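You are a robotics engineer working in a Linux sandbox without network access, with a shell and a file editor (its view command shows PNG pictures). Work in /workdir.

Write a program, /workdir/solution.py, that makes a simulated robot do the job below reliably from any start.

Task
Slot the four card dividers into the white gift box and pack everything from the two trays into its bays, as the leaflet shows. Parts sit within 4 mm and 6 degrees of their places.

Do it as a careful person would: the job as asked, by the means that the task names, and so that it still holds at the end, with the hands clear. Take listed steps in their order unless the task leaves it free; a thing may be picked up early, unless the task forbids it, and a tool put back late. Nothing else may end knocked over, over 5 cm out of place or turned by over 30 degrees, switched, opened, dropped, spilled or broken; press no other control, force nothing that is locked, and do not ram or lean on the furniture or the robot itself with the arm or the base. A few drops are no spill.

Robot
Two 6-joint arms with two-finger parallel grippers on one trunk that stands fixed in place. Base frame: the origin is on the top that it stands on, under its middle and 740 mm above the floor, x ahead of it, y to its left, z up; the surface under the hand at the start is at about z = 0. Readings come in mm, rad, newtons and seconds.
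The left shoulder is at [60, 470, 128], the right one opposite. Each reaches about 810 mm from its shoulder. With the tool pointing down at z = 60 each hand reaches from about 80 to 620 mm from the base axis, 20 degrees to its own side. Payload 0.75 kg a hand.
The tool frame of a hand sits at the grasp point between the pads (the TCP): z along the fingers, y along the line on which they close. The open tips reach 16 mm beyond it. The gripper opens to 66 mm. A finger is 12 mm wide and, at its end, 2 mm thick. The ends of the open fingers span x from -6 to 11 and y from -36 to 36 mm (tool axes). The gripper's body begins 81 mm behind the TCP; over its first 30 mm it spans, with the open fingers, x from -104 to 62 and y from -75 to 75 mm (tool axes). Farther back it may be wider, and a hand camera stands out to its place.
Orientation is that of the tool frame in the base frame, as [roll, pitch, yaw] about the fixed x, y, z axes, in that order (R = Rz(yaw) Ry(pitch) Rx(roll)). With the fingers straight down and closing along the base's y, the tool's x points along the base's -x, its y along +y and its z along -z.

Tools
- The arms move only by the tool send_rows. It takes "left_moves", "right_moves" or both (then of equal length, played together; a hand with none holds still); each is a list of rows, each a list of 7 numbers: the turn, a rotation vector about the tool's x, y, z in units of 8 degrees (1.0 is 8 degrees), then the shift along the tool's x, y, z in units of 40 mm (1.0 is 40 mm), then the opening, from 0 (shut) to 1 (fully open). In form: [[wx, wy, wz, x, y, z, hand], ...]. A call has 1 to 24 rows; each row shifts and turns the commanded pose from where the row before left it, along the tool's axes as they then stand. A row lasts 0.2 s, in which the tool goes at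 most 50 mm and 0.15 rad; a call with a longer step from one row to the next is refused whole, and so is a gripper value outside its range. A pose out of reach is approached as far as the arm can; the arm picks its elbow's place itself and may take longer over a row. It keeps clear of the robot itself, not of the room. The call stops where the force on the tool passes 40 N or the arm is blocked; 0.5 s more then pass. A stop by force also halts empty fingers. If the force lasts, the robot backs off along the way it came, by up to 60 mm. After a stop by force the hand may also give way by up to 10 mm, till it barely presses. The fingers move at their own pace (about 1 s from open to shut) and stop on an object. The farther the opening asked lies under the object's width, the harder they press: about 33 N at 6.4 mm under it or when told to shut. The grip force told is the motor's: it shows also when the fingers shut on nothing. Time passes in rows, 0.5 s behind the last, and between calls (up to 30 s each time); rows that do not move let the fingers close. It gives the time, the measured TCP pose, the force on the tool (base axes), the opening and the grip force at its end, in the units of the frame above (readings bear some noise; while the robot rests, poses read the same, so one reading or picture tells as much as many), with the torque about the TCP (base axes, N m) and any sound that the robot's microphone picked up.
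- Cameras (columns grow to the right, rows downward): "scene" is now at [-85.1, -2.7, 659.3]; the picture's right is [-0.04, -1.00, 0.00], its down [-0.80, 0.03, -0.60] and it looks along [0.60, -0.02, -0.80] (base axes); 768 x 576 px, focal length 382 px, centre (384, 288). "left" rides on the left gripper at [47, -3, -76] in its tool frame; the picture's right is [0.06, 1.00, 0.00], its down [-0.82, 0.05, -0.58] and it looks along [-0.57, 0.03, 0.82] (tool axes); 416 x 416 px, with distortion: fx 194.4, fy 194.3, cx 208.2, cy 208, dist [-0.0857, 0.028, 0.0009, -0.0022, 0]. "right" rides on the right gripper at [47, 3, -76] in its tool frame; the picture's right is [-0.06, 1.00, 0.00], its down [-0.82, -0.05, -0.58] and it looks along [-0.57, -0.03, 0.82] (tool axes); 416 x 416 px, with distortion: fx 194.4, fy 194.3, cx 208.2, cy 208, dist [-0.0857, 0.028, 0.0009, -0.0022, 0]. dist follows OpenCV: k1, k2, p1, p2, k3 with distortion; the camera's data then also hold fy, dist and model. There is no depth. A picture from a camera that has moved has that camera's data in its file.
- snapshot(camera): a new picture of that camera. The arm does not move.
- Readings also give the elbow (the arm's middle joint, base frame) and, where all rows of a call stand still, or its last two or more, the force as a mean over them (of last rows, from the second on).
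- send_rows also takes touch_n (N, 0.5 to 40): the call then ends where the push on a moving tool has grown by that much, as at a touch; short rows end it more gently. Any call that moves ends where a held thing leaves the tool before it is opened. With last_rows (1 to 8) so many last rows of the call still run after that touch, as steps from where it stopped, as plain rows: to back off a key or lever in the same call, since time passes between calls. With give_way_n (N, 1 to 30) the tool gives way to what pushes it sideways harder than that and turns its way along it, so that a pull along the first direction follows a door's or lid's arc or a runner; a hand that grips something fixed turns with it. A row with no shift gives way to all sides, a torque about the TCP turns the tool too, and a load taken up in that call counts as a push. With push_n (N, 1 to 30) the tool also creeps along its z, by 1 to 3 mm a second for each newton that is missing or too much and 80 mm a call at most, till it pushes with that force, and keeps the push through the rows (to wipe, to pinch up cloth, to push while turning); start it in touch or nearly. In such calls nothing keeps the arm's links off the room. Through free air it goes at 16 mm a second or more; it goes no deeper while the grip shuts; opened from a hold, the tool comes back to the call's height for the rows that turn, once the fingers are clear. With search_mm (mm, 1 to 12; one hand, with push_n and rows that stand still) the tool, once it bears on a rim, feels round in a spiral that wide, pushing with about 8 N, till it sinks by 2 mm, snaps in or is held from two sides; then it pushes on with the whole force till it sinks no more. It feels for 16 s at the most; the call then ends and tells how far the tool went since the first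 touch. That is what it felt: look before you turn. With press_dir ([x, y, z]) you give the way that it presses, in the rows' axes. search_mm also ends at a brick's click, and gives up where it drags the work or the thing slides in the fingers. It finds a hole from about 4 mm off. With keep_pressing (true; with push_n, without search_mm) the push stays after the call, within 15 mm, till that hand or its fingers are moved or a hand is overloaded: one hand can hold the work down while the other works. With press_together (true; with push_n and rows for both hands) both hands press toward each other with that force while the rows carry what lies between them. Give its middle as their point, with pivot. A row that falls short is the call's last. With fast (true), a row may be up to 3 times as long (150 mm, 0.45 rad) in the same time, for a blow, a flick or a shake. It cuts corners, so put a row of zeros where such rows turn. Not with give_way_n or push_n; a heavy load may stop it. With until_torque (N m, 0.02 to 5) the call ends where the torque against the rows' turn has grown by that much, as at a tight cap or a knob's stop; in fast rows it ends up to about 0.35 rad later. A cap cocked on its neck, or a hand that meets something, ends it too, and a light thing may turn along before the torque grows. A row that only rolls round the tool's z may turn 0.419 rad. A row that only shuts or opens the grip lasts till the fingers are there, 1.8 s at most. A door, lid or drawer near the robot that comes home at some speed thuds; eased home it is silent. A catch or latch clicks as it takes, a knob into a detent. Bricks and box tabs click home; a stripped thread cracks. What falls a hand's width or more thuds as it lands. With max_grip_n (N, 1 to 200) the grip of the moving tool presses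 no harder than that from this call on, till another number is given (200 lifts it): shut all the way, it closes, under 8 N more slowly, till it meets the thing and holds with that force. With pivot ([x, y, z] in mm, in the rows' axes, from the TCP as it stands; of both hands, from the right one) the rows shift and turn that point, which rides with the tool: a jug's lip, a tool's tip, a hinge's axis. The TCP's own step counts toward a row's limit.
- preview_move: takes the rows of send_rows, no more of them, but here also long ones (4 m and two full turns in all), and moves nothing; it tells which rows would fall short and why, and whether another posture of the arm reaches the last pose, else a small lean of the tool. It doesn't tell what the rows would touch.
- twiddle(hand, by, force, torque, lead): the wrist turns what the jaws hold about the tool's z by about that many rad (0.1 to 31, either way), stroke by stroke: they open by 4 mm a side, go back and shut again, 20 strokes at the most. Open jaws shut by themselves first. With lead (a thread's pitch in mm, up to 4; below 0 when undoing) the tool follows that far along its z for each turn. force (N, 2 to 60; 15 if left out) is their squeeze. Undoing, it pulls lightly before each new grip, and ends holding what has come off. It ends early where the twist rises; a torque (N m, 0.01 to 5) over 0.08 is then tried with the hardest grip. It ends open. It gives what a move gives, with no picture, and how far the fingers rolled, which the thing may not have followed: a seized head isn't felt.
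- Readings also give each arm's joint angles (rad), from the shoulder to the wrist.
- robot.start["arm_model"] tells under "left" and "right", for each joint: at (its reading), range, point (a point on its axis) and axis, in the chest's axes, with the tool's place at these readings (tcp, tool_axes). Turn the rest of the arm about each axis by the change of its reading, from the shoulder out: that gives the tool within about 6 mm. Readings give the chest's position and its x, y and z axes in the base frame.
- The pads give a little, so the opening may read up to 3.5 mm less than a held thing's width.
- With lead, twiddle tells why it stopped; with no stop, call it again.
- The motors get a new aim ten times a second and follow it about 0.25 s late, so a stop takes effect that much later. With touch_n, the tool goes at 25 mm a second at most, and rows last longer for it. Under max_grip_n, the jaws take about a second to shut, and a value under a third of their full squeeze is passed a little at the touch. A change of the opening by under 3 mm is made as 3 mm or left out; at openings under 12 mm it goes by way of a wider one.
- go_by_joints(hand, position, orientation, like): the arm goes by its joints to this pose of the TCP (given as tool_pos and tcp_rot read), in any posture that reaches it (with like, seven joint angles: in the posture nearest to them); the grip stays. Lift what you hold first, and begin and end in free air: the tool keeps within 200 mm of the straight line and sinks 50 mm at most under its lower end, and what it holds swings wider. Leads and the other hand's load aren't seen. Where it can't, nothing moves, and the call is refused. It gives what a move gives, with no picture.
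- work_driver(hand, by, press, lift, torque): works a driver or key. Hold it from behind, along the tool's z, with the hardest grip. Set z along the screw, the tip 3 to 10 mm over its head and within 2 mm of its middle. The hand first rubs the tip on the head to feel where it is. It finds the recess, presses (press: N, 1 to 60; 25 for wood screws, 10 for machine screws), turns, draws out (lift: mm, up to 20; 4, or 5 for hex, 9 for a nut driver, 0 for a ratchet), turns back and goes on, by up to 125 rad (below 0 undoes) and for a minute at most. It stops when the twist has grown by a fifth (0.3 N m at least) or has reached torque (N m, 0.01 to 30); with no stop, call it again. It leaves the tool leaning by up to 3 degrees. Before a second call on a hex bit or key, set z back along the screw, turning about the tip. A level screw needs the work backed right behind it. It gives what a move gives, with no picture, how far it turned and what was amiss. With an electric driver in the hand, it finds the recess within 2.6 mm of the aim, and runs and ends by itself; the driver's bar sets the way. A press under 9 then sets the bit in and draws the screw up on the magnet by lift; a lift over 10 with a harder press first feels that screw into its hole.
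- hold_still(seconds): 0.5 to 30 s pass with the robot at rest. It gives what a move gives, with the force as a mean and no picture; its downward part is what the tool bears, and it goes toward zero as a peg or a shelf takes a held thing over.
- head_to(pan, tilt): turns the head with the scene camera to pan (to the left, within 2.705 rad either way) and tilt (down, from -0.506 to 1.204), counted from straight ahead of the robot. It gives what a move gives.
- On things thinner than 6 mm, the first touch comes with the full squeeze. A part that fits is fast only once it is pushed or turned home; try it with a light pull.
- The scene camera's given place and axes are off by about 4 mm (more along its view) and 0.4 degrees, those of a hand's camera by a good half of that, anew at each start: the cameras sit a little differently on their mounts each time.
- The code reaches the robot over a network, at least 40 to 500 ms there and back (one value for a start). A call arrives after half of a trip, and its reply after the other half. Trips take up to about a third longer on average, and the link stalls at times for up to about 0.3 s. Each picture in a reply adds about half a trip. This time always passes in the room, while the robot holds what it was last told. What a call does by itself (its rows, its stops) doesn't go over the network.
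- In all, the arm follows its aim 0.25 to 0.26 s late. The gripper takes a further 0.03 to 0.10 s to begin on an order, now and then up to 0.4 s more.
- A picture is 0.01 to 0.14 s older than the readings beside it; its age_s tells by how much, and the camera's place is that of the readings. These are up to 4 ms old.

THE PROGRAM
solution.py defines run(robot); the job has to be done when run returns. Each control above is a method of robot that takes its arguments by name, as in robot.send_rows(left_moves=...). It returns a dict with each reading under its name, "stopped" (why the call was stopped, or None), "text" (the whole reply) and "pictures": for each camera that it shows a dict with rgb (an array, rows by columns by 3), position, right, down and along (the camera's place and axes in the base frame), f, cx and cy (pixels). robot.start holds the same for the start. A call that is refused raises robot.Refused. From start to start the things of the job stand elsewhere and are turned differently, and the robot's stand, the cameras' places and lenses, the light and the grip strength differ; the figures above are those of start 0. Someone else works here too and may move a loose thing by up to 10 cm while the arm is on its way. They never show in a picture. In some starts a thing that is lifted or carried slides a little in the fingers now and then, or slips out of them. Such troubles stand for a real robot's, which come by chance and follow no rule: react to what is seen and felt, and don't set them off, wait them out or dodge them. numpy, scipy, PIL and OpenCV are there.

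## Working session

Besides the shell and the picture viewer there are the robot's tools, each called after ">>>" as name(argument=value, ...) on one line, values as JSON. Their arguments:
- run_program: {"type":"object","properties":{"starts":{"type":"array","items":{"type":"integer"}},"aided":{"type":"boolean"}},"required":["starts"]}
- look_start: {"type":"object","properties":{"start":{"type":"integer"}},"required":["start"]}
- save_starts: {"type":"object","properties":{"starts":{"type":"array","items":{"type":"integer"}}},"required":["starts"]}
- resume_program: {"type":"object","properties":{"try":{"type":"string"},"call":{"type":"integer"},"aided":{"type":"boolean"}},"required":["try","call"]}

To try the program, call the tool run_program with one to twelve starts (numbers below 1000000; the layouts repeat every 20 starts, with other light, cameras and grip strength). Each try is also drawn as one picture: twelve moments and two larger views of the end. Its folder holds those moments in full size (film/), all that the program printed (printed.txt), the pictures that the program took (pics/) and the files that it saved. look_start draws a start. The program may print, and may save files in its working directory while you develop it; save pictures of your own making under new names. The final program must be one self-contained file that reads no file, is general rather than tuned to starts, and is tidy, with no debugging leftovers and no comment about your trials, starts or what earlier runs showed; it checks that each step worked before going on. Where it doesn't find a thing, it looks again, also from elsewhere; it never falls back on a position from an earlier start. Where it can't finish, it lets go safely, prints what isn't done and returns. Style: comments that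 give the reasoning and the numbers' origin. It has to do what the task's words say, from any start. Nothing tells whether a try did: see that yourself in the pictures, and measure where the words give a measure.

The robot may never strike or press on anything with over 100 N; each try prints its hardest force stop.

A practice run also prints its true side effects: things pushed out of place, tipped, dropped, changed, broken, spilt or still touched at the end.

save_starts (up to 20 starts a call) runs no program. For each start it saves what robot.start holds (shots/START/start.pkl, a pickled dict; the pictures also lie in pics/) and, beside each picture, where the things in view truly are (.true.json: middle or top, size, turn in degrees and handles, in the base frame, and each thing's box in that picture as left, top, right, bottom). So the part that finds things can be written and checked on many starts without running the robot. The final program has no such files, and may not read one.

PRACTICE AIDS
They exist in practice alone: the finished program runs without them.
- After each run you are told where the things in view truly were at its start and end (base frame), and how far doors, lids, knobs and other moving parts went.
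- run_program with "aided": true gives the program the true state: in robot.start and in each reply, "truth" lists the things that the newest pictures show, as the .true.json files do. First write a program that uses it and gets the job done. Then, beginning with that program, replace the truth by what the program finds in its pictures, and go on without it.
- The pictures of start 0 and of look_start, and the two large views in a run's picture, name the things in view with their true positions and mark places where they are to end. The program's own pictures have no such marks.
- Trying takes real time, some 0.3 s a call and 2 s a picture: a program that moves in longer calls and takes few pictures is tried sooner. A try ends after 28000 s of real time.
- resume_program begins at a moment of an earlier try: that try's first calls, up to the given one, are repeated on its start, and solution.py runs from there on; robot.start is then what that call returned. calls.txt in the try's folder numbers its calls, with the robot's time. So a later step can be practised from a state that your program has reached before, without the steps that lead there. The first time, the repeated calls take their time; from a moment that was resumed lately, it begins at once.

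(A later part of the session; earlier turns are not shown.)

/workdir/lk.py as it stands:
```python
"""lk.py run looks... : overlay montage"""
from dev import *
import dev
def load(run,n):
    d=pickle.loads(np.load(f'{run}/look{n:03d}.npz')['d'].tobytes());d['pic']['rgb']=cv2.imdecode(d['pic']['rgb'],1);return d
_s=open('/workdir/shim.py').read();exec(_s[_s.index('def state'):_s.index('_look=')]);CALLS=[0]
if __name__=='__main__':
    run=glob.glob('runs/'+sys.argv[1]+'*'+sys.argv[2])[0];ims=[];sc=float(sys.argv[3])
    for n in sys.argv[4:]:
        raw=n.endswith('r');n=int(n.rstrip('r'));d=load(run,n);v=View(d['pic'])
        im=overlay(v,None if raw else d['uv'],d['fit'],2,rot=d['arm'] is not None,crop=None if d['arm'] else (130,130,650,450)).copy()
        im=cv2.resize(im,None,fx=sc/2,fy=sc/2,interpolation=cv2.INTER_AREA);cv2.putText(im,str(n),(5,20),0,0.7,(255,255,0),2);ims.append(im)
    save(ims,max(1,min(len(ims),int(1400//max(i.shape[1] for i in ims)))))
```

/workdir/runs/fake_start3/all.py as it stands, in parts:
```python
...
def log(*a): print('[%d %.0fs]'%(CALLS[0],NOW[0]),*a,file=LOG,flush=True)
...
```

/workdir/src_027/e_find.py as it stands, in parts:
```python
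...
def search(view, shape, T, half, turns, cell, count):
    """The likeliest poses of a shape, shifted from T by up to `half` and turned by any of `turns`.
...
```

```bash
cd /workdir && cat shim.py; echo ------; cat fake.py; echo ------; cat sm.sh; echo -----; cat t66.py; echo ----; cat t67.py
```

```text
# ---- development shim
import pickle, time, traceback, functools
np.set_printoptions(precision=1, suppress=True, linewidth=200)
LOG=open('log.txt','w');CALLS=[0];NOW=[0.0];LOOKS=[];TRUTH=[None];RIG=[None]
def log(*a): print('[%d %.0fs]'%(CALLS[0],NOW[0]),*a,file=LOG,flush=True)
class Counting:
    def __init__(s,r): s.r=r;s.start=r.start;s.Refused=r.Refused
    def __getattr__(s,n):
        f=getattr(s.r,n)
        def g(**k):
            CALLS[0]+=1;r=f(**k);NOW[0]=r.get('t',NOW[0])
            if n=='snapshot': TRUTH[0]=r.get('truth')
            if n!='snapshot' and not r.get('stopped') is None: log('STOPPED',r['stopped'])
            if r.get('heard'): log('SOUND',r['heard'])
            return r
        return g
def state(w,full=False):
    d=dict(arms=[{k:(v.copy() if hasattr(v,'copy') else v) for k,v in vars(a).items()} for a in w.arms],head=w.head.copy(),
      things=[dict({k:v for k,v in vars(t).items() if k not in('shape','holder')},grip=t.grip and dict(vars(t.grip)),holder=None if t.holder is None else t.holder.side if isinstance(t.holder,Arm) else w.things.index(t.holder)) for t in w.things],
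      tints={None if k is None else k.side:v for k,v in w.tints.items()},calls=CALLS[0])
    d['doubt']=w.doubt.copy() if full else np.zeros(0)
    return d
def restore(d):
    w=World.__new__(World);w.arms=[]
    for v in d['arms']:
        a=Arm.__new__(Arm);vars(a).update({k:(x.copy() if hasattr(x,'copy') else x) for k,x in v.items()});w.arms.append(a)
    side={a.side:a for a in w.arms};w.head=d['head'];w.doubt=d['doubt'].copy();w.things=[]
    for v in d['things']:
        t=Thing(v['kind'],v['at']);vars(t).update(v);w.things.append(t)
        if t.grip: t.grip=Grip(**t.grip)
    for t in w.things: t.holder=side[t.holder] if isinstance(t.holder,str) else None if t.holder is None else w.things[t.holder]
    w.tints={side.get(k):v for k,v in d['tints'].items()}
    return w
def st6(T): return step_of(T)*[1,1,1,1/DEG,1/DEG,1/DEG]
_look=World.look;_agree=agreement;LAST={}
def agreement(view,outline,fit,number):
    if len(set(outline.body))>1: LAST.update(uv=outline.uv,fit=fit)
    return _agree(view,outline,fit,number)
def look(self,picture,arm,*a,**k):
    before=state(self,True);c0=self.camera(arm)[0].copy();v=_look(self,picture,arm,*a,**k);n=len(LOOKS);LOOKS.append(0)
    log('look',n,arm.side if arm else 'scene','fit %.2f innov %.1f %.2f'%(v.fit,*apart(c0,v.T)),' '.join('%s:%.2f'%(t.kind[:5],t.match) for t in self.things if t.points>25 and t.match<0.2)[:70])
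    pic=dict(picture,rgb=cv2.imencode('.png',np.asarray(picture['rgb']))[1])
    np.savez_compressed('look%03d.npz'%n,d=np.frombuffer(pickle.dumps(dict(before=before,after=state(self),pic=pic,arm=arm.side if arm else None,uv=LAST.get('uv'),fit=LAST.get('fit'),truth=TRUTH[0])),np.uint8))
    return v
World.look=look
NAMES={'box':'white gift box','insert':'bottle insert','bottle':'gift bottle','battery':'spare battery','charger':'travel charger','tube':'cream gift tube','cable':'coiled cable','tea':'tea carton'}
def true_off(w,thing):
    """true middle and believed middle in the box frame"""
    tr=TRUTH[0]
    if not tr: return ''
    tr=tr['things'] if isinstance(tr,dict) else tr
    c=[t for t in tr if t['name']==NAMES.get(thing.kind,thing.kind)];b=[t for t in tr if t['name']=='white gift box']
    if not c: return ''
    t=min(c,key=lambda t:np.linalg.norm(t['centre']-thing.middle));B=w.box.pose
    sh=(b[0]['centre']-w.box.middle)*[1,1,0] if b else 0
    return 'TRUE %s yaw %d tilt %d est %s'%(apply(inv(B),t['centre']-sh),(t['yaw']+(0 if thing.kind=='short divider' else 90)-yaw_of(B)+90)%180-90,t['tilt'],apply(inv(B),thing.middle))
def wrap(owner,name,before=None,after=None):
    f=getattr(owner,name) if owner else globals()[name]
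    @functools.wraps(f)
    def g(*a,**k):
        s=before(*a,**k) if before else None
        r=f(*a,**k)
        if after: after(r,s,*a,**k)
        return r
    setattr(owner,name,g) if owner else globals().update({name:g})
_ti=Trouble.__init__
Trouble.__init__=lambda s,m:(log('TROUBLE',m),_ti(s,m))[1]
wrap(World,'chase',lambda w,v,t,*d:(t.pose,t.match),lambda r,s,w,v,t,*d:r and log('CHASED',t.kind,'from %.2f by'%s[1],st6(inv(s[0])@t.pose)))
wrap(Rig,'follow',None,lambda r,s,rig,a,t,*d:log(' follow',t.kind[:5],'%.2f/%d'%(t.match,t.points),'on %.2f'%(rig.world.support(rig.world.ground(t.middle),100) if rig.world.ground(t.middle) else 1),true_off(rig.world,t)))
wrap(None,'seek',lambda w,v,t,*a:(t.pose,t.match),lambda r,s,w,v,t,*a:log('SEEK',t.kind,'%.2f'%s[1],r is not None and st6(inv(s[0])@r)))
wrap(None,'examine',None,lambda r,s,w,v,t,g:log('examine',len(g),'%.2f'%r[0]))
wrap(None,'take',lambda rig,a,t,g:log('== take',t.kind,a.side,t.middle,'grip',g.tool[:3,3],Rotation.from_matrix((t.pose@g.tool@DOWN)[:3,:3]).as_euler('xyz',degrees=True),'w',g.width))
wrap(None,'seat_in_hand',lambda w,a,t,g:log('gripped',a.width,a.squeeze,st6(inv(t.pose@g.tool)@a.pose)))
wrap(Delivery,'plan',None,lambda r,s,d:log('release',st6(d.release),'bottom %.1f'%d.bottom(),'at',d.place.local[:3,3]))
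def _insp(r,s,d):
    z=lowest(*d.thing.body);log('inspect z %.1f'%z,'off',st6(inv(d.aim(z)@d.thing.local)@d.thing.pose),'miss %.1f'%d.miss(z),'slid %.1f'%d.slide_since(s),'inhand',st6(d.thing.local@d.thing.grip.tool)[[0,2,4]])
wrap(Delivery,'inspect',lambda d:d.thing.local,_insp)
wrap(Delivery,'let_go',None,lambda r,s,d:log('PLACED',d.thing.kind,'%.2f/%d'%(d.thing.match,d.thing.points),st6(inv(d.place.pose)@d.thing.pose)))
def _fing(r,s,rig,arm,opening,force=None):
    t=rig.held(arm)
    if TRUTH[0] and t and opening>0: rig.picture(arm);log(' opened',true_off(rig.world,t))
wrap(Rig,'fingers',None,_fing)
def _cp(rig,step,packed):
    n=PACKING.index(step);pickle.dump((state(rig.world,True),[rig.world.things.index(t) for t in packed]),open('cp%02d.pkl'%n,'wb'));log('CHECKPOINT',n)
wrap(None,'pack_step',_cp)
def _fin(r,s,rig):
    w=rig.world;rig.look(None)
    for t in w.things:
        if t.rides_on(w.box): log('FINAL',t.kind,st6(inv(w.box.pose)@t.pose),'%.2f'%t.match)
    pickle.dump(state(w,True),open('final.pkl','wb'))
wrap(None,'finish',None,_fin)
wrap(None,'route',lambda *a:time.process_time(),lambda r,s,*a:log('route %.1f s'%(time.process_time()-s),r and st6(r[2].local)))
wrap(None,'recover',lambda *a:time.process_time(),lambda r,s,rig,t,v:log('RECOVERED',t.kind,'%.0f s'%(time.process_time()-s),t.middle,'yaw %.0f tilt %.0f'%(yaw_of(t.pose),tilt_of(t.pose)),true_off(rig.world,t)))
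wrap(None,'ease',lambda rig,t,p:log('== ease',t.kind,st6(inv(p.pose)@t.pose)),lambda r,s,rig,t,p:log('EASED',t.kind,'%.2f/%d'%(t.match,t.points),st6(inv(p.pose)@t.pose)))
wrap(Rig,'drag',None,lambda r,s,rig,a,sh:log(' drag',sh,'went',r))
def _send(r,s,rig,arm,w,pace=0,force=None,**k):
    if force is not None: log('  force',np.array(force),'tip',apply(arm.pose,(0,0,TIP)))
wrap(Rig,'send',None,_send)
_run=run;RESUME=None;UNTIL=99
def run(robot):
    global take_stock,pack_step,Rig
    if RESUME:
        d,done=pickle.load(open('/workdir/runs/%s/cp%02d.pkl'%RESUME,'rb'));_ps=pack_step;CALLS[0]=d['calls']
        def init(rig,r):
            rig.robot=r;rig.world=restore(d);rig.arms=rig.world.arms;r.start=dict(r.start,pictures=pickle.load(open('/workdir/shots/0/start.pkl','rb'))['pictures'])
            for t in rig.world.things: t.shape=SHAPES[t.kind]
        Rig.__init__=init;take_stock=lambda rig:None
        def pack_step(rig,step,packed):
            n=PACKING.index(step)
            if n<RESUME[1]: packed[rig.world.things[done[n]]]=Place(rig.world.box,pose(step[1],step[2],FLOOR+step[3]))
            elif n<UNTIL: _ps(rig,step,packed)
    _run(Counting(robot))
wrap(None,'look_over',lambda *a:log('== look over'))
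------
"""fake.py start [first last] [event...] : physics-free robot, for logic tests. events: k:move:dx:dy:yaw k:slip k:topple k:box:dx:dy:yaw k:tray:dx:dy:yaw"""
import sys,os,pickle,json,glob,time
S=int(sys.argv[1]);first,last=map(int,sys.argv[2:4]);events=[a.split(':') for a in sys.argv[4:]]
d=f'/workdir/runs/fake_start{S}';os.system(f'rm -rf {d};mkdir -p {d}');os.chdir(d)
src=''.join(open(f).read() for f in sorted(glob.glob('/workdir/src/[a-z]_*.py')))+'\n\n'+open('/workdir/shim.py').read();open('all.py','w').write(src)
exec(compile(src,d+'/all.py','exec'))
_d=open('/workdir/dev.py').read();_N=NAMES;exec(_d[_d.index('NAMES='):]);W0=truth_world(S);NAMES=_N
class Fake:
    class Refused(Exception): pass
    def __init__(s):
        s.start=pickle.load(open(f'/workdir/shots/{S}/start.pkl','rb'));s.arms={k:Arm(k,s.start,0) for k in('left','right')};s.W=W0;s.t=0;s.rays={};s.held={}
        for a in s.arms.values(): a.cmd=a.reading;a.aim=a.q.copy()
        s.box=[w for w in s.W if w[0]=='box'][0];used=[]
        for k,x,y,z in PACKING[:first]:
            w=min((w for w in s.W if w[0]==k and not any(w is u for u in used)),key=lambda w:apart(w[1],s.box[1])[0]);used.append(w)
        s.pre=list(zip(used,PACKING))
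    def reply(s,stopped=None):
        r=dict(stopped=stopped,t=s.t,text='')
        for k,a in s.arms.items():
            a.pose=T=a.chain(a.q)[0];r.update({k+'_tool_pos':T[:3,3].tolist(),k+'_tcp_rot':Rotation.from_matrix(T[:3,:3]).as_euler('xyz').tolist(),k+'_joint angles':np.insert(a.q,2,0).tolist(),k+'_gripper_width':a.width,k+'_gripper_force':10})
            if k in s.held: s.held[k][0][1]=T@s.held[k][1]
        return r
    def go(s,a):
        aim=a.solve(a.cmd,a.aim)
        if aim is None: print('FAKE: no ik');return
        a.aim=aim;a.q=np.clip(a.q,aim-a.sag-a.stick,aim-a.sag+a.stick)
    def go_by_joints(s,hand,position,orientation,like):
        a=s.arms[hand];a.cmd=pose(*position,*np.array(orientation)[::-1]/DEG);s.go(a);return s.reply()
    def settle(s,w,up=None):
        sh=SHAPES[w[0]];ups=[(0,0,1)]+TOPPLED.get(w[0],[])
        up=up or max(ups,key=lambda u:(w[1][:3,:3]@u)[2]);m=apply(w[1],sh.middle)
        on=[v for v in s.W if v[0] in FURNITURE and (np.abs(apply(inv(v[1]),m))<SHAPES[v[0]].high)[:2].all()]
        G=type('G',(),{'level':lambda *a:FLOOR if on else 0})()
        w[1]=raised(laid(G,sh,w[1],up),16.5 if w[0]=='towel' and on and on[0][0]=='box' else 0)
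    def event(s,a,k):
        for e in events:
            if int(e[0])!=STEP[0]: continue
            if e[1] in('move','tray') and not s.held and a.pose[2,3]<130 and a.width>30:
                w=min((w for w in s.W if w[0] not in FURNITURE),key=lambda w:np.linalg.norm(w[1][:2,3]-a.pose[:2,3]))
            elif e[1]=='box' and k in s.held and np.linalg.norm(a.pose[:2,3]-s.box[1][:2,3])<170: w=s.box
            elif e[1] in('slip','topple') and k in s.held and lowest(SHAPES[s.held[k][0][0]],s.held[k][0][1])>25:
                w=s.held.pop(k)[0];a.width=0;s.settle(w,TOPPLED[w[0]][0] if e[1]=='topple' else None)
                if len(e)>2: w[1]=pose(float(e[2]),float(e[3]))@about(apply(w[1],SHAPES[w[0]].middle),pose(yaw=float(e[4])))@w[1];s.settle(w)
                events.remove(e);log('EVENT',e);return 'the held thing left the tool'
            elif e[1]=='slide' and k in s.held and a.pose[2,3]>120:
                s.held[k]=(s.held[k][0],pose(float(e[2]),0,float(e[3]),0,float(e[4]))@s.held[k][1]);events.remove(e);log('EVENT',e);return
            else: continue
            if e[1]=='tray': w=min((v for v in s.W if v[0]=='tray'),key=lambda v:apart(v[1],w[1])[0])
            M=pose(float(e[2]),float(e[3]))@about(w[1][:3,3],pose(yaw=float(e[4])));T=w[1]
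            for v in s.W:
                if v is w or (w[0] in FURNITURE and v[1][2,3]<30 and (np.abs(apply(inv(T),v[1][:3,3]))<SHAPES[w[0]].high)[:2].all()): v[1]=M@v[1]
            if w[0] not in FURNITURE: s.settle(w)
            events.remove(e);log('EVENT',e);return
    def send_rows(s,max_grip_n=None,**k):
        (k,rows),=k.items();k=k.split('_')[0];a=s.arms[k];assert 1<=len(rows)<=24
        p0=apply(a.pose,(4,0,TIP))
        for r in rows:
            assert np.linalg.norm(r[3:6])*40<=50 and np.linalg.norm(r[:3])*8*DEG<=0.15 and 0<=r[6]<=1
            a.cmd=a.cmd@twist(np.r_[np.array(r[3:6])*40,np.array(r[:3])*8*DEG]);s.go(a);s.t+=0.2
        s.reply();o=rows[-1][6]*66;p1=apply(a.pose,(4,0,TIP))
        for w in s.W:
            if abs(o-AJAR)<0.1 and w[0] not in FURNITURE and abs(p1[2]-p0[2])<4 and SHAPES[w[0]].distance(apply(inv(w[1]),p0+np.outer([0,10,20,30],[0,0,1])),1)<0.5: w[1]=shifted(w[1],(p1-p0)*(1,1,0))
        if k in s.held:
            if o>a.width+1: s.settle(s.held.pop(k)[0]);a.width=o
        elif o==0 and a.width>0:
            a.width=0
            for w in s.W:
                for g in GRIPS.get(w[0],[])+TURNING_GRIPS.get(w[0],[]):
                    e=step_of(inv(w[1]@g.tool)@a.pose)
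                    if k not in s.held and np.linalg.norm(e[:3])<5 and (np.linalg.norm(e[3:])<0.1 or w[0]=='bottle' and abs(g.width-RIGW[0])<1): s.held[k]=(w,inv(a.pose)@w[1]);a.width=g.width-0.7
        else: a.width=o
        return s.reply(s.event(a,k))
    def snapshot(s,camera):
        p=dict(s.start['pictures'][camera]);v=View(p);h,w=v.rgb.shape[:2]
        if camera not in s.rays:
            uv=np.stack(np.meshgrid(np.arange(w),np.arange(h)),-1).reshape(-1,1,2).astype(float);K=np.array([[v.f[0],0,v.centre[0]],[0,v.f[1],v.centre[1]],[0,0,1]])
            s.rays[camera]=unit(np.c_[cv2.undistortPoints(uv,K,v.dist)[:,0],np.ones(h*w)])
        T=v.T if camera=='scene' else s.arms[camera].pose@s.arms[camera].mount
        B=[(SHAPES[k],X) for k,X in s.W]+[b for a in s.arms.values() for b in hand_bodies(a.pose,a.width,FINGERS)[:2]]
        p['rgb']=cv2.GaussianBlur(np.clip(np.exp(cast(B,T[:3,3],s.rays[camera]@T[:3,:3].T)[2])-DARK,0,255).reshape(h,w,3),(0,0),0.7).astype(np.uint8)
        return dict(pictures={camera:p})
RIGW=[0];wrap(None,'take',lambda rig,a,t,g:RIGW.__setitem__(0,g.width));R=Fake();STEP=[-1];_ps=pack_step
def pack_step(rig,step,packed):
    n=PACKING.index(step)
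    if n<first:
        w=R.pre[n][0];t=min(rig.world.of_kind(w[0]),key=lambda t:apart(t.pose,w[1])[0]);pl=Place(rig.world.box,pose(step[1],step[2],FLOOR+step[3]))
        w[1]=R.box[1]@pose(step[1],step[2],FLOOR+step[3]);rig.world.put(t,pl.holder,pl.local,spread(0.5,0.3));packed[t]=pl
    elif n<last: STEP[0]=n;_ps(rig,step,packed)
t0=time.time();run(R);print('took %.0f s'%(time.time()-t0),'calls',CALLS[0],'looks',len(LOOKS),'events left',events)
print([(k,st6(inv(R.box[1])@T)[[0,1,2,5]]) for k,T in R.W if k not in FURNITURE and np.abs(apply(inv(R.box[1]),T[:3,3])).max()<125][-(last-first):] if 0 else '')
------
# sm.sh run start [n]: short story of a run, repeated lines left out
grep -E "==|TROUBLE|SEEK|RECOV|route .* None|PLACED|EASED|EVENT|STEP|STOPPED" runs/$1_start$2/log.txt | grep -v "== ease" | sed -E 's/ +/ /g; s/ [0-9]+s\]/]/; s/grip \[[^]]*\]//' | cut -c1-150 | awk '{k=$2 $3 $4 $5; if (c[k]++<2) print}' | head -${3:-40}
-----
from lk import *
def at(run,n):
    d=load('runs/'+run,n);w=restore(d['after']);arm=next((x for x in w.arms if x.side==d['arm']),None);return w,w.view(d['pic'],arm)
for run,n,y0,true in (('027_start23',136,105,(30.6,101.5,3)),('027_start22',204,105,(33.3,100,5))):
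    w,v=at(run,n);t=min(w.of_kind('tube'),key=lambda t:abs(t.local[1,3]-y0));oth=w.bodies(t)+w.blinds();B=w.box.pose
    print('believed',st6(t.local),snap([v],t.shape,t.pose,oth,spread(.3,.2),[2.5])[1:])
    T=B@pose(true[0],true[1],4,true[2]);r=snap([v],t.shape,T,oth,resting(t.shape,T,1,1));print('true',st6(inv(B)@r[0]),r[1:])
    for dd in ((5,5,4,7),(5,5,.3,.5),(3,3,.3,.5)):
        t0=time.time();r=home_in([v],t.shape,t.pose,oth,resting(t.shape,t.pose,*dd));print(dd,st6(inv(B)@r[0]),r[1:],'%.2fs'%(time.time()-t0))
    for y,a in itertools.product((-4,0,4),(-4,0,4)):
        t0=time.time();T=t.pose@pose(0,y,0,a);r=snap([v],t.shape,T,oth,resting(t.shape,T,2,2));print('  ',y,a,st6(inv(B)@r[0]),'%.2f'%r[1],r[2],'%.2fs'%(time.time()-t0))
----
from lk import *
d=load('runs/027_start28',1);w=restore(d['after']);v=w.view(d['pic'],None)
print([(t.kind,st6(t.pose)) for t in w.things], v.tint)
shape=SHAPES['tray'];T=pose(330,-350);oth=w.bodies()+w.blinds()
for sc,X in search(v,shape,T,160,turns_of(shape,T,25),4,14):
    Y,m,n=snap([v],shape,X,oth,resting(shape,X,4,3));print('%.2f'%sc,st6(X)[[0,1,5]],st6(Y)[[0,1,5]],'%.2f'%m,n)
f=restore(pickle.load(open('runs/027_start28/cp00.pkl','rb'))[0]);print([st6(t.pose) for t in f.of_kind('tray')])
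for y in (-350,-356,-362):
    X=pose(350,y,0,-1);Y,m,n=snap([v],shape,X,oth,resting(shape,X,4,3));print(st6(Y)[[0,1,5]],'%.2f'%m,n)
```

```bash
cd /workdir && ls runs | tail -30; ls runs/027_start26 | head -40; grep -n "long divider" runs/027_start26/log.txt | head -60 | cut -c1-220
```

```text
025_start11
025_start12
025_start15
025_start17
025_start19
025_start7
025_start8
025_start9
026_start0
026_start1
026_start2
026_start3
026_start4
026_start5
027_start20
027_start21
027_start22
027_start23
027_start24
027_start25
027_start26
027_start27
027_start28
027_start29
028_start20
029_start20
fake_start1
fake_start2
fake_start3
fake_start4
calls.txt
cp00.pkl
cp01.pkl
cp02.pkl
cp03.pkl
cp04.pkl
cp05.pkl
cp06.pkl
cp07.pkl
cp08.pkl
cp09.pkl
cp10.pkl
cp11.pkl
cp12.pkl
cp13.pkl
cp14.pkl
cp15.pkl
cp16.pkl
cp17.pkl
cp18.pkl
cp19.pkl
film
film.png
final.pkl
log.txt
look000.npz
look001.npz
look002.npz
look003.npz
look004.npz
look005.npz
look006.npz
look007.npz
look008.npz
look009.npz
look010.npz
look011.npz
look012.npz
look013.npz
look014.npz
211:[286 437s] == take long divider left [472.3 250.9  21.9] grip [ 0.   2.2 35.8] [ 0.2  8.1 89.6] w 3
289:[376 547s] TROUBLE the long divider does not go into its place
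365:[464 661s] TROUBLE the long divider does not go into its place
408:[514 729s] PLACED long divider 0.90/580 [-0.5  0.   0.   0.  -0.1  0. ]
1177:[1482 2278s] FINAL long divider [-27.5   0.6   4.4  -0.1  -1.   -0. ] 0.94
```

```bash
cd /workdir && sed -n 211,410p runs/027_start26/log.txt | grep -E "inspect|TROUBLE|release|PLACED|gripped|opened" | sed -E 's/ +/ /g' | cut -c1-170; grep -E "PLACED short" runs/027_start26/log.txt; sed -n 235,290p runs/027_start26/log.txt | grep follow | cut -c1-200
```

```text
[297 453s] gripped 2.1 32.7 [-1.1 1.1 2.7 1.2 -0.1 0.1]
[299 457s] release [0. 0. 0. 0. 0. 0.] bottom 4.4 at [-27.5 0. 4. ]
[303 465s] inspect z 87.5 off [ 0.2 -1.2 2.9 1.3 0.7 0.1] miss 2.1 slid 5.1 inhand [ 3.1 -0.4 -1. ]
[303 465s] release [0. 0. 0. 0. 0. 0.] bottom 4.3 at [-27.5 0. 4. ]
[310 474s] inspect z 66.9 off [-0.3 -0.5 0.2 -0.2 0.2 0. ] miss 0.4 slid 0.6 inhand [ 3.1 0. -1. ]
[314 477s] inspect z 56.4 off [-0.4 0.1 0. 0. -0.1 -1.2] miss 3.1 slid 0.3 inhand [ 3.3 0.2 -1. ]
[318 486s] inspect z 51.7 off [ 1.6 -0.2 0.5 0.2 -0.2 -0.9] miss 3.7 slid 0.5 inhand [ 3.3 0.2 -1. ]
[322 490s] inspect z 44.5 off [ 0.5 -0.6 -0.1 -0.1 0. 0.1] miss 0.6 slid 0.4 inhand [ 3.3 0.1 -1. ]
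[327 496s] inspect z 28.6 off [-0.2 -0.6 0.6 0.3 0.3 -0.2] miss 0.8 slid 0.3 inhand [ 3.3 0.1 -0.9]
[330 498s] inspect z 24.8 off [-0. -0.8 -0.1 -0. 0.1 -0.1] miss 0.8 slid 0.1 inhand [ 3.4 0.1 -0.9]
[334 502s] inspect z 13.0 off [ 0.4 -1.3 0.3 0.1 0.2 -0.2] miss 1.4 slid 0.1 inhand [ 3.4 0. -0.9]
[339 507s] inspect z 10.0 off [ 0.6 -1.1 0.6 -0.4 -0.3 -0.1] miss 1.1 slid 0.3 inhand [ 3.4 0.1 -0.9]
[344 512s] inspect z 11.7 off [ 0.2 -1. 0.4 0.2 0.1 -0.1] miss 1.1 slid 0.4 inhand [ 3.4 0.1 -0.9]
[348 516s] inspect z 9.9 off [ 0.6 -1.1 0.8 -0.5 -0.2 -0.1] miss 1.1 slid 0.1 inhand [ 3.4 0. -0.9]
[353 522s] inspect z 11.8 off [-0. -1. 0.5 0.2 0.2 -0.1] miss 1.1 slid 0.1 inhand [ 3.4 0. -0.9]
[357 525s] inspect z 10.3 off [ 0.4 -1.3 0.3 -0.3 -0.1 -0.2] miss 1.3 slid 0.1 inhand [ 3.4 0. -1. ]
[362 530s] inspect z 14.3 off [ 0.2 -0.8 0.2 -0.2 0.2 -0.2] miss 0.9 slid 0.1 inhand [ 3.4 0. -1. ]
[367 536s] inspect z 9.7 off [ 0.5 -1.4 0.8 -0.5 -0.3 -0.1] miss 1.4 slid 0.3 inhand [ 3.4 0. -1. ]
[371 541s] inspect z 9.7 off [ 0.3 -1. 0.7 0.3 0.1 -0.2] miss 1.2 slid 0.1 inhand [ 3.3 0.1 -1. ]
[375 545s] inspect z 9.1 off [ 0.4 -1.5 1.2 -0.7 -0.2 -0.2] miss 1.5 slid 0.2 inhand [ 3.3 0.1 -1. ]
[376 547s] TROUBLE the long divider does not go into its place
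[381 560s] release [0. 0. 0. 0. 0. 0.] bottom 4.3 at [-27.5 0. 4. ]
[385 569s] inspect z 101.2 off [ 1.8 3.7 1.7 0.8 -0.1 0.5] miss 3.6 slid 3.3 inhand [ 3. 0.9 -1.2]
[385 569s] release [0. 0. 0. 0. 0. 0.] bottom 4.2 at [-27.5 0. 4. ]
[394 582s] inspect z 67.4 off [-0. 0.2 0.5 0.3 -0. 0.4] miss 0.9 slid 0.8 inhand [ 3. 1.1 -1.4]
[398 586s] inspect z 47.1 off [ -0.9 1.9 1.5 0.8 0.5 -12. ] miss 27.2 slid 0.5 inhand [ 2.8 1.1 -1.6]
[402 595s] inspect z 47.0 off [-0. -1.6 1. 0.5 0.3 -0.7] miss 1.9 slid 0.3 inhand [ 2.7 1.2 -1.6]
[405 598s] inspect z 41.2 off [ 0.3 -0.4 0.8 0.4 0. -0.3] miss 0.9 slid 0.2 inhand [ 2.7 1.2 -1.7]
[410 604s] inspect z 32.0 off [-0.4 -0.4 2. 0.9 0.3 0.1] miss 1.0 slid 0.2 inhand [ 2.8 1.2 -1.6]
[413 606s] inspect z 31.6 off [-0.1 -0.6 -0. -0.1 -0.1 0. ] miss 0.6 slid 0.2 inhand [ 2.8 1.2 -1.6]
[417 609s] inspect z 17.6 off [-0.7 -0.5 1.3 0.6 0.5 0. ] miss 0.9 slid 0.2 inhand [ 2.8 1.2 -1.6]
[420 611s] inspect z 14.9 off [-0.2 -0.5 0.1 0. -0.1 -0. ] miss 0.6 slid 0.1 inhand [ 2.8 1.2 -1.6]
[425 617s] inspect z 8.8 off [ 0.1 -0.6 0.5 -0.3 0. -0. ] miss 0.6 slid 0.3 inhand [ 2.8 1.2 -1.6]
[430 623s] inspect z 11.7 off [-0.1 -0.6 0.2 0.1 -0.1 -0.1] miss 0.6 slid 0.1 inhand [ 2.8 1.2 -1.6]
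[435 628s] inspect z 8.4 off [ 0.3 -0.8 0.5 -0.3 -0.1 0. ] miss 0.8 slid 0.2 inhand [ 2.7 1.2 -1.6]
[440 634s] inspect z 9.6 off [-0.2 -0.5 0.6 0.3 0.1 -0. ] miss 0.7 slid 0.2 inhand [ 2.7 1.3 -1.7]
[444 638s] inspect z 9.1 off [ 0.1 -0.7 0. -0.1 -0.2 0. ] miss 0.7 slid 0.2 inhand [ 2.7 1.3 -1.7]
[449 643s] inspect z 10.8 off [-0.4 -0.4 0.7 0.3 0.2 0. ] miss 0.6 slid 0.3 inhand [ 2.7 1.3 -1.7]
[454 648s] inspect z 8.5 off [ 0.1 -0.6 0.2 -0.2 -0.1 0.1] miss 0.6 slid 0.1 inhand [ 2.6 1.4 -1.7]
[459 655s] inspect z 8.1 off [-0.1 -0.2 0.7 0.3 -0.4 -0.1] miss 0.5 slid 0.1 inhand [ 2.6 1.4 -1.8]
[463 659s] inspect z 8.2 off [ 0.1 -0.6 0.4 -0.3 -0.4 0. ] miss 0.6 slid 0.2 inhand [ 2.5 1.4 -1.8]
[464 661s] TROUBLE the long divider does not go into its place
[469 674s] release [0. 0. 0. 0. 0. 0.] bottom 4.2 at [-27.5 0. 4. ]
[473 683s] inspect z 94.8 off [ 1.6 5.5 1. 0.5 0.4 -0.1] miss 5.1 slid 1.1 inhand [ 1.8 3.2 -1.1]
[478 690s] inspect z 66.2 off [-0.1 -0.7 0.1 -0.3 0.3 0.2] miss 0.8 slid 0.4 inhand [ 1.8 3.4 -1. ]
[482 693s] inspect z 45.7 off [ -1.2 2.2 1.6 0.8 0.6 -12.2] miss 27.9 slid 0.2 inhand [ 1.6 3.4 -1. ]
[486 702s] inspect z 50.0 off [-0.3 -0. 0.3 0.1 0. -0.1] miss 0.6 slid 0.3 inhand [ 1.4 3.4 -0.9]
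[490 706s] inspect z 35.6 off [0.2 0. 0.9 0.4 0.1 0. ] miss 0.2 slid 0.2 inhand [ 1.3 3.4 -0.9]
[493 708s] inspect z 31.2 off [-0.6 0.5 0.7 0.3 0.2 0.1] miss 0.8 slid 0.1 inhand [ 1.4 3.4 -0.8]
[497 712s] inspect z 22.9 off [-0.7 0.5 0.1 0. 0.2 -0.1] miss 0.8 slid 0.2 inhand [ 1.3 3.3 -0.8]
[501 715s] inspect z 14.8 off [-0. 0.2 0.1 0.1 0.1 -0.1] miss 0.3 slid 0.0 inhand [ 1.3 3.3 -0.8]
[507 722s] inspect z 6.5 off [ 0.1 -0.5 -0.3 -0.2 -0.2 0. ] miss 0.5 slid 0.4 inhand [ 1.4 3.5 -0.7]
[509 723s] opened TRUE [-28. 0.7 21.7] yaw 0 tilt 2 est [-28.3 0.5 18.1]
[514 729s] PLACED long divider 0.90/580 [-0.5 0. 0. 0. -0.1 0. ]
[98 158s] PLACED short divider 0.86/323 [ 0.2 -0.2 -0.2  0.  -0.1 -0.3]
[165 255s] PLACED short divider 0.79/336 [ 0.1 -0.2 -0.  -0.  -0.1 -0.3]
[226 343s] PLACED short divider 0.79/294 [ 0.4 -0.4 -0.2  0.1 -0.2  0. ]
[285 432s] PLACED short divider 0.90/323 [ 0.2 -0.2  0.   0.   0.   0. ]
[318 486s]  follow long  0.68/693 on 0.78 TRUE [-27.1   0.8  62.6] yaw -1 tilt 1 est [-26.   -0.2  69.9]
[322 490s]  follow long  0.66/698 on 0.77 TRUE [-28.1   0.8  55.6] yaw 0 tilt 1 est [-27.1  -0.6  62.1]
[327 496s]  follow long  0.63/668 on 0.77 TRUE [-28.1   0.7  40.6] yaw 0 tilt 1 est [-27.7  -0.7  46.9]
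[330 498s]  follow long  0.66/660 on 0.76 TRUE [-28.1   0.8  35.5] yaw 0 tilt 1 est [-27.5  -0.8  42.5]
[334 502s]  follow long  0.78/619 on 0.77 TRUE [-27.   -0.1  24.6] yaw 0 tilt 1 est [-27.1  -1.4  31. ]
[339 507s]  follow long  0.84/608 on 0.74 TRUE [-27.   -0.1  21.6] yaw 0 tilt 1 est [-27.   -1.   28.3]
[344 512s]  follow long  0.78/619 on 0.74 TRUE [-28.    1.   23.5] yaw 0 tilt 1 est [-27.3  -1.   29.8]
[348 516s]  follow long  0.84/600 on 0.76 TRUE [-27.    1.   21.6] yaw 0 tilt 1 est [-27.   -1.   28.4]
[353 522s]  follow long  0.79/620 on 0.75 TRUE [-28.    0.   23.5] yaw 0 tilt 1 est [-27.5  -1.   30. ]
[357 525s]  follow long  0.82/597 on 0.75 TRUE [-27.    1.1  21.5] yaw 0 tilt 1 est [-27.1  -1.2  28.3]
[362 530s]  follow long  0.78/620 on 0.76 TRUE [-28.    1.2  25.5] yaw 0 tilt 1 est [-27.3  -0.8  32.2]
[367 536s]  follow long  0.84/601 on 0.76 TRUE [-28.    0.2  21.5] yaw 0 tilt 1 est [-27.1  -1.2  28.2]
[371 541s]  follow long  0.83/606 on 0.75 TRUE [-27.    0.3  21.5] yaw 0 tilt 1 est [-27.2  -1.1  28.2]
[375 545s]  follow long  0.82/607 on 0.76 TRUE [-27.    0.4  21.5] yaw 0 tilt 1 est [-27.1  -1.3  28.1]
```

```bash
cd /workdir && sed -n 211,245p runs/027_start26/log.txt | sed -E 's/ +/ /g' | cut -c1-170; cat lk.py
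```

```text
[286 437s] == take long divider left [472.3 250.9 21.9] grip [ 0. 2.2 35.8] [ 0.2 8.1 89.6] w 3
[288 441s] look 101 left fit 0.86 innov 0.4 0.37 
[288 441s] follow long 0.96/374 on 0.86 TRUE [131.2 302.4 21.8] yaw 2 tilt 2 est [130.7 304. 21.6]
[292 446s] look 102 left fit 0.92 innov 0.1 0.06 
[292 446s] follow long 0.97/389 on 0.92 TRUE [131.2 302.4 21.8] yaw 2 tilt 2 est [130.8 304. 21.6]
[296 452s] look 103 left fit 0.94 innov 0.1 0.06 
[296 452s] follow long 0.97/401 on 0.94 TRUE [131.2 302.4 21.8] yaw 2 tilt 2 est [130.7 304. 21.6]
[297 453s] gripped 2.1 32.7 [-1.1 1.1 2.7 1.2 -0.1 0.1]
[299 457s] release [0. 0. 0. 0. 0. 0.] bottom 4.4 at [-27.5 0. 4. ]
[303 465s] look 104 right fit 0.79 innov 1.1 0.16 
[303 465s] look 105 left fit 0.67 innov 1.1 0.43 
[303 465s] follow long 0.63/593 on 0.77 TRUE [-28.2 -0.2 100.5] yaw -12 tilt 0 est [-27.7 -1.5 108. ]
[303 465s] inspect z 87.5 off [ 0.2 -1.2 2.9 1.3 0.7 0.1] miss 2.1 slid 5.1 inhand [ 3.1 -0.4 -1. ]
[303 465s] release [0. 0. 0. 0. 0. 0.] bottom 4.3 at [-27.5 0. 4. ]
[310 474s] look 106 right fit 0.78 innov 0.1 0.01 
[310 474s] look 107 left fit 0.73 innov 0.4 0.09 
[310 474s] follow long 0.70/595 on 0.78 TRUE [-28.2 0.7 77.5] yaw -12 tilt 1 est [-28. -0.3 84.7]
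[310 474s] inspect z 66.9 off [-0.3 -0.5 0.2 -0.2 0.2 0. ] miss 0.4 slid 0.6 inhand [ 3.1 0. -1. ]
[314 477s] look 108 right fit 0.78 innov 0.1 0.02 
[314 477s] look 109 left fit 0.73 innov 0.1 0.09 
[314 477s] follow long 0.70/598 on 0.77 TRUE [-28.2 1.7 67.5] yaw -12 tilt 1 est [-28.1 0.2 74.2]
[314 477s] inspect z 56.4 off [-0.4 0.1 0. 0. -0.1 -1.2] miss 3.1 slid 0.3 inhand [ 3.3 0.2 -1. ]
[318 486s] look 110 right fit 0.77 innov 0.2 0.08 
[318 486s] look 111 left fit 0.72 innov 0.1 0.18 
[318 486s] follow long 0.68/693 on 0.78 TRUE [-27.1 0.8 62.6] yaw -1 tilt 1 est [-26. -0.2 69.9]
[318 486s] inspect z 51.7 off [ 1.6 -0.2 0.5 0.2 -0.2 -0.9] miss 3.7 slid 0.5 inhand [ 3.3 0.2 -1. ]
[322 490s] look 112 right fit 0.76 innov 0.1 0.04 
[322 490s] look 113 left fit 0.68 innov 0.2 0.10 
[322 490s] follow long 0.66/698 on 0.77 TRUE [-28.1 0.8 55.6] yaw 0 tilt 1 est [-27.1 -0.6 62.1]
[322 490s] inspect z 44.5 off [ 0.5 -0.6 -0.1 -0.1 0. 0.1] miss 0.6 slid 0.4 inhand [ 3.3 0.1 -1. ]
[327 496s] look 114 right fit 0.74 innov 0.1 0.04 
[327 496s] look 115 left fit 0.68 innov 0.3 0.08 
[327 496s] follow long 0.63/668 on 0.77 TRUE [-28.1 0.7 40.6] yaw 0 tilt 1 est [-27.7 -0.7 46.9]
[327 496s] inspect z 28.6 off [-0.2 -0.6 0.6 0.3 0.3 -0.2] miss 0.8 slid 0.3 inhand [ 3.3 0.1 -0.9]
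[330 498s] look 116 right fit 0.74 innov 0.1 0.02 
"""lk.py run looks... : overlay montage"""
from dev import *
import dev
def load(run,n):
    d=pickle.loads(np.load(f'{run}/look{n:03d}.npz')['d'].tobytes());d['pic']['rgb']=cv2.imdecode(d['pic']['rgb'],1);return d
_s=open('/workdir/shim.py').read();exec(_s[_s.index('def state'):_s.index('_look=')]);CALLS=[0]
if __name__=='__main__':
    run=glob.glob('runs/'+sys.argv[1]+'*'+sys.argv[2])[0];ims=[];sc=float(sys.argv[3])
    for n in sys.argv[4:]:
        raw=n.endswith('r');n=int(n.rstrip('r'));d=load(run,n);v=View(d['pic'])
        im=overlay(v,None if raw else d['uv'],d['fit'],2,rot=d['arm'] is not None,crop=None if d['arm'] else (130,130,650,450)).copy()
        im=cv2.resize(im,None,fx=sc/2,fy=sc/2,interpolation=cv2.INTER_AREA);cv2.putText(im,str(n),(5,20),0,0.7,(255,255,0),2);ims.append(im)
    save(ims,max(1,min(len(ims),int(1400//max(i.shape[1] for i in ims)))))
```

```bash
cd /workdir && export OMP_NUM_THREADS=1 OPENBLAS_NUM_THREADS=1; rm -f v/a.png; python3 lk.py 027 start26 1.65 104 105 112 113; ls v/a.png
```

```text
v/a.png
```

View /workdir/v/a.png

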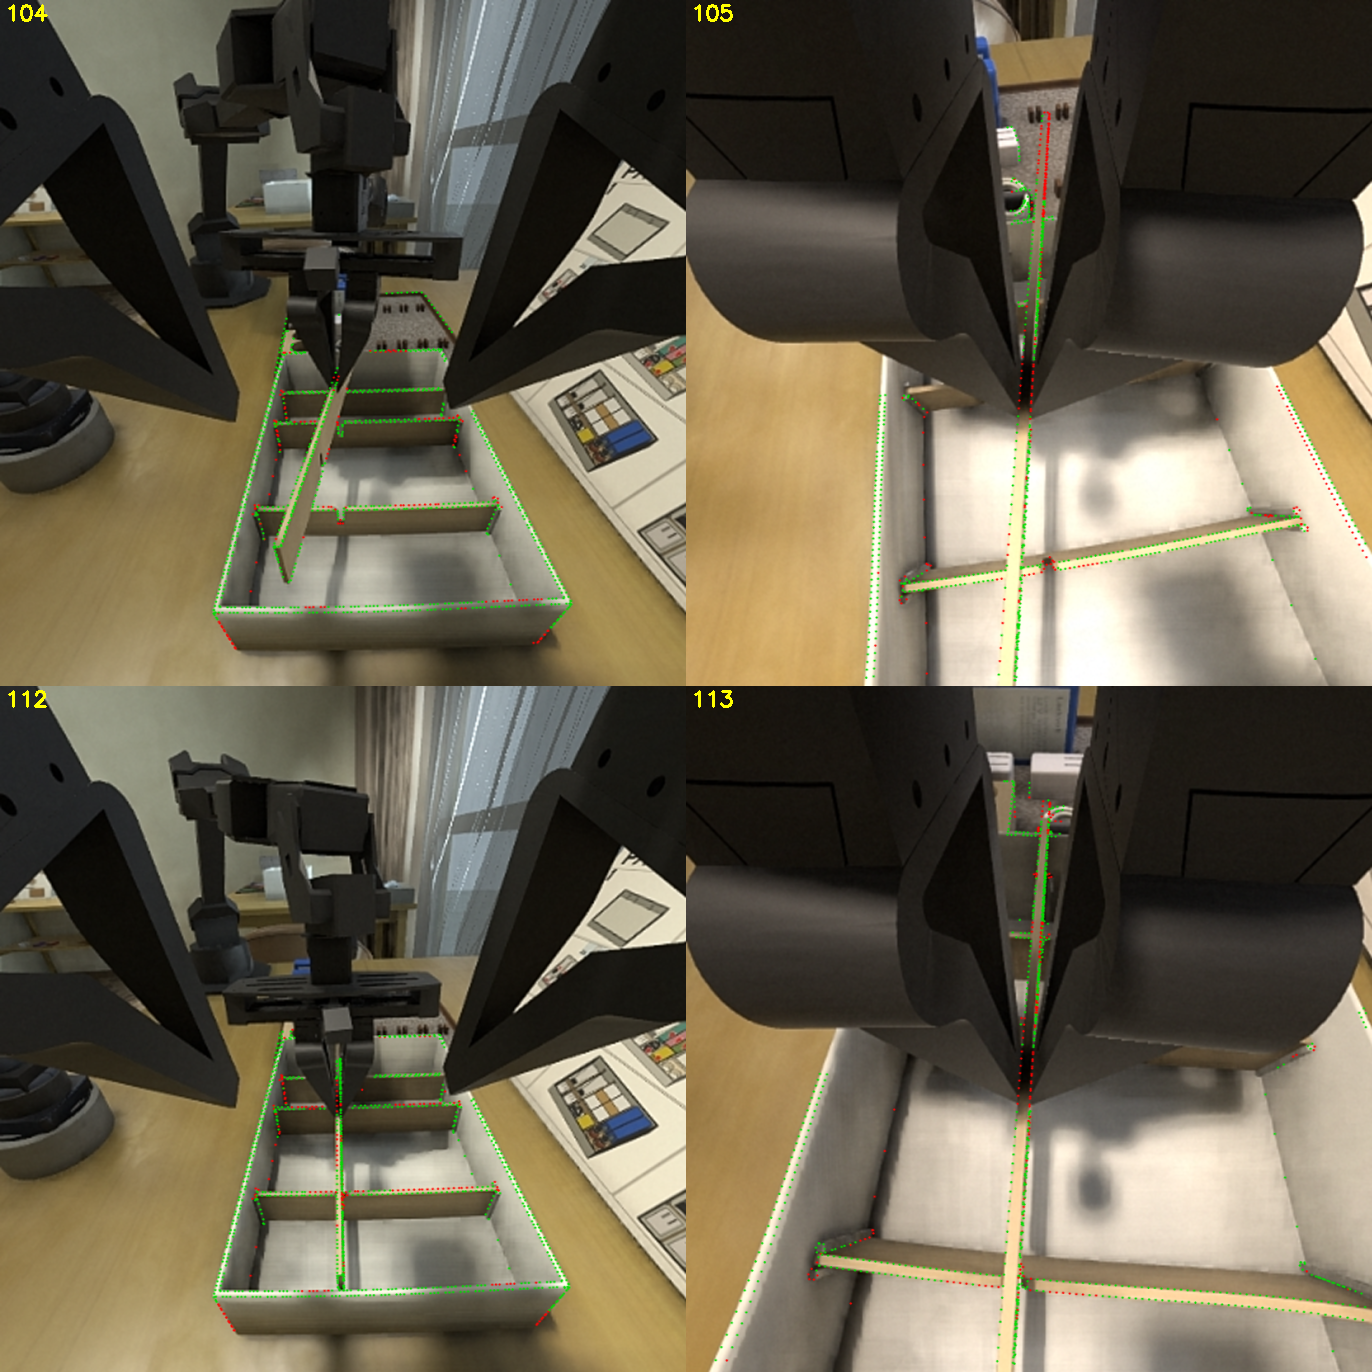

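```bash
cd /workdir && export OMP_NUM_THREADS=1 OPENBLAS_NUM_THREADS=1; cat > t70.py <<'E'
import glob,re,collections,sys
d=collections.defaultdict(list)
for r in sys.argv[1:]:
  for f in glob.glob('runs/%s_*/log.txt'%r):
    for l in open(f):
        m=re.search(r'(PLACED|EASED) ([a-z ]+) ([0-9.]+)/(\d+)',l)
        if m: d[m[2]].append((float(m[3]),int(m[4]),f.split('/')[1][1:3]+'s'+f.split('start')[1].split('/')[0]+m[1][0]))
for k,v in d.items():
    v.sort();print(k,len(v),'med %.2f'%v[len(v)//2][0],v[:7])
E
python3 t70.py 021 025 027; python3 t67.py | tail -20; python3 t66.py | head -16
```

```text
short divider 92 med 0.81 [(0.59, 217, '27s20P'), (0.61, 310, '27s21P'), (0.62, 218, '25s0P'), (0.66, 277, '25s15P'), (0.67, 341, '25s9P'), (0.68, 242, '25s7P'), (0.68, 244, '25s12P')]
long divider 22 med 0.92 [(0.86, 504, '27s27P'), (0.88, 309, '25s7P'), (0.89, 317, '25s0P'), (0.89, 503, '25s8P'), (0.89, 588, '27s21P'), (0.89, 608, '25s9P'), (0.9, 580, '27s26P')]
tube 102 med 0.71 [(0.28, 124, '27s22E'), (0.33, 94, '27s23P'), (0.39, 119, '27s22P'), (0.42, 111, '27s22E'), (0.47, 139, '27s22E'), (0.51, 123, '27s22P'), (0.54, 105, '25s9P')]
charger 59 med 0.84 [(0.68, 60, '21s3E'), (0.69, 70, '25s9P'), (0.7, 60, '25s15E'), (0.72, 62, '25s12E'), (0.73, 59, '25s15E'), (0.73, 69, '21s4P'), (0.74, 69, '25s12P')]
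insert 40 med 0.87 [(0.67, 189, '21s3P'), (0.67, 238, '27s27P'), (0.68, 244, '25s9P'), (0.7, 242, '25s15P'), (0.72, 246, '25s0P'), (0.78, 210, '21s4P'), (0.79, 199, '27s24P')]
dental kit 56 med 0.82 [(0.54, 109, '27s29P'), (0.55, 132, '27s28E'), (0.57, 127, '27s23P'), (0.59, 128, '27s29E'), (0.6, 132, '27s28P'), (0.64, 131, '27s24P'), (0.65, 110, '27s22P')]
cotton buds 56 med 0.81 [(0.1, 207, '27s28E'), (0.61, 152, '25s9E'), (0.69, 166, '21s3E'), (0.71, 163, '25s11E'), (0.71, 166, '27s27E'), (0.72, 168, '25s7E'), (0.72, 168, '27s27E')]
comb 20 med 0.83 [(0.7, 177, '25s9P'), (0.7, 178, '27s24P'), (0.75, 176, '25s15P'), (0.76, 174, '27s26P'), (0.78, 174, '27s21P'), (0.78, 181, '21s5P'), (0.8, 173, '21s3P')]
cable 51 med 0.60 [(0.35, 133, '21s6P'), (0.35, 147, '21s3P'), (0.37, 162, '21s5P'), (0.41, 135, '21s5P'), (0.42, 147, '21s4P'), (0.43, 138, '21s3P'), (0.44, 132, '21s4P')]
tea 23 med 0.59 [(0.41, 121, '25s0P'), (0.42, 129, '25s19P'), (0.44, 126, '27s21P'), (0.45, 127, '27s26P'), (0.46, 132, '25s12P'), (0.48, 125, '25s0E'), (0.49, 127, '25s11P')]
towel 70 med 0.91 [(0.81, 218, '21s3E'), (0.83, 225, '25s15E'), (0.84, 225, '25s9E'), (0.84, 227, '27s27P'), (0.84, 228, '27s21P'), (0.84, 234, '27s24P'), (0.85, 221, '25s7E')]
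battery 77 med 0.86 [(0.03, 112, '27s28P'), (0.47, 163, '21s4P'), (0.5, 133, '21s3P'), (0.54, 166, '21s5P'), (0.54, 170, '21s5P'), (0.55, 160, '21s3P'), (0.56, 137, '21s4P')]
bottle 38 med 0.57 [(0.43, 157, '21s3P'), (0.43, 157, '21s3P'), (0.45, 120, '25s7P'), (0.45, 127, '27s27P'), (0.48, 126, '25s9P'), (0.48, 169, '21s5P'), (0.49, 123, '27s22P')]
[('box', array([314.48, -48.03,  -0.07,  -0.19,   0.28,  -0.44])), ('tray', array([349.89, 252.64,   0.06,   0.08,  -0.27,  -0.03]))] [-0.13 -0.1  -0.05]
0.22 [ 346.   -350.      1.02] [ 343.1  -353.51    0.64] 0.60 239
0.21 [ 346.   -270.     -3.05] [ 345.38 -271.08   -3.01] 0.35 219
0.17 [ 346.   -326.      2.03] [ 343.43 -326.25   -0.07] 0.63 228
0.17 [ 342.   -218.      2.03] [ 342.16 -223.23   -0.16] 0.27 225
0.16 [ 366. -218.    0.] [ 364.37 -221.23   -2.  ] 0.28 197
0.16 [ 370.   -274.      2.03] [ 367.97 -277.77    1.69] 0.21 212
0.16 [ 418.   -274.     -2.03] [ 416.65 -275.27   -2.34] 0.13 208
0.14 [ 482.   -218.      1.02] [ 480.32 -221.      2.05] 0.17 197
0.14 [ 426.   -218.      1.02] [ 428.87 -223.18    0.81] 0.14 205
0.14 [ 222.   -350.     -1.02] [ 223.98 -356.03    0.62] 0.28 256
0.14 [ 342.   -378.     -1.02] [ 343.47 -372.12   -0.01] 0.55 237
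0.14 [ 302.   -354.     -2.03] [ 304.84 -356.72   -1.94] 0.31 247
0.14 [ 342.   -398.     -1.02] [ 343.36 -396.11    0.01] 0.41 236
0.14 [ 482.   -278.     -2.03] [ 480.22 -275.63   -0.37] 0.21 196
[array([353.91, 257.1 ,  -0.  ,   0.34,  -0.52,  -0.23]), array([ 344.89, -321.51,    0.02,   -0.16,    0.05,   -0.35])]
[ 344.24 -351.32   -0.67] 0.64 237
[ 344.29 -358.16   -1.04] 0.77 236
[ 344.28 -358.26   -1.04] 0.78 236
believed [ 32.94 106.37   3.76   0.     0.34   0.04] (np.float64(0.32598589536743244), 112)
true [ 31.14 102.15   4.01   0.    -0.05   3.45] (np.float64(0.8576641849996116), 113)
(5, 5, 4, 7) [ 31.01 121.15  -2.81  -2.04  -9.88  -1.27] (np.float64(0.5937958190790605), 77) 0.07s
(5, 5, 0.3, 0.5) [ 32.2  119.15   3.58  -0.2    0.65   1.28] (np.float64(0.31653555320349475), 75) 0.07s
(3, 3, 0.3, 0.5) [ 32.13 118.64   3.61  -0.37   0.7    1.19] (np.float64(0.29511667268991887), 76) 0.07s
   -4 -4 [ 32.78 101.94   3.76  -0.02   0.36  -2.29] 0.45 113 0.01s
   -4 0 [ 31.1  102.15   3.77  -0.01   0.27   3.35] 0.84 113 0.01s
   -4 4 [ 31.14 102.15   3.77   0.02   0.27   3.45] 0.83 114 0.01s
   0 -4 [ 33.13 106.22   3.75  -0.03   0.39  -0.7 ] 0.32 112 0.01s
   0 0 [ 33.14 105.39   3.75   0.     0.39   0.2 ] 0.34 109 0.01s
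   0 4 [ 32.83 104.9    3.75   0.03   0.37   0.94] 0.36 108 0.01s
   4 -4 [ 32.06 109.73   3.77  -0.01   0.32  -5.07] 0.25 110 0.01s
   4 0 [ 32.72 108.54   3.75  -0.     0.37   1.18] 0.26 117 0.01s
   4 4 [ 32.99 108.21   3.75   0.02   0.39   3.53] 0.32 107 0.01s
believed [ 33.14 108.08   5.65  -0.67  -0.47   7.25] (np.float64(0.21936831207323282), 115)
true [ 34.62 100.76   4.03  -0.    -0.04   6.57] (np.float64(0.798578010522334), 88)
```

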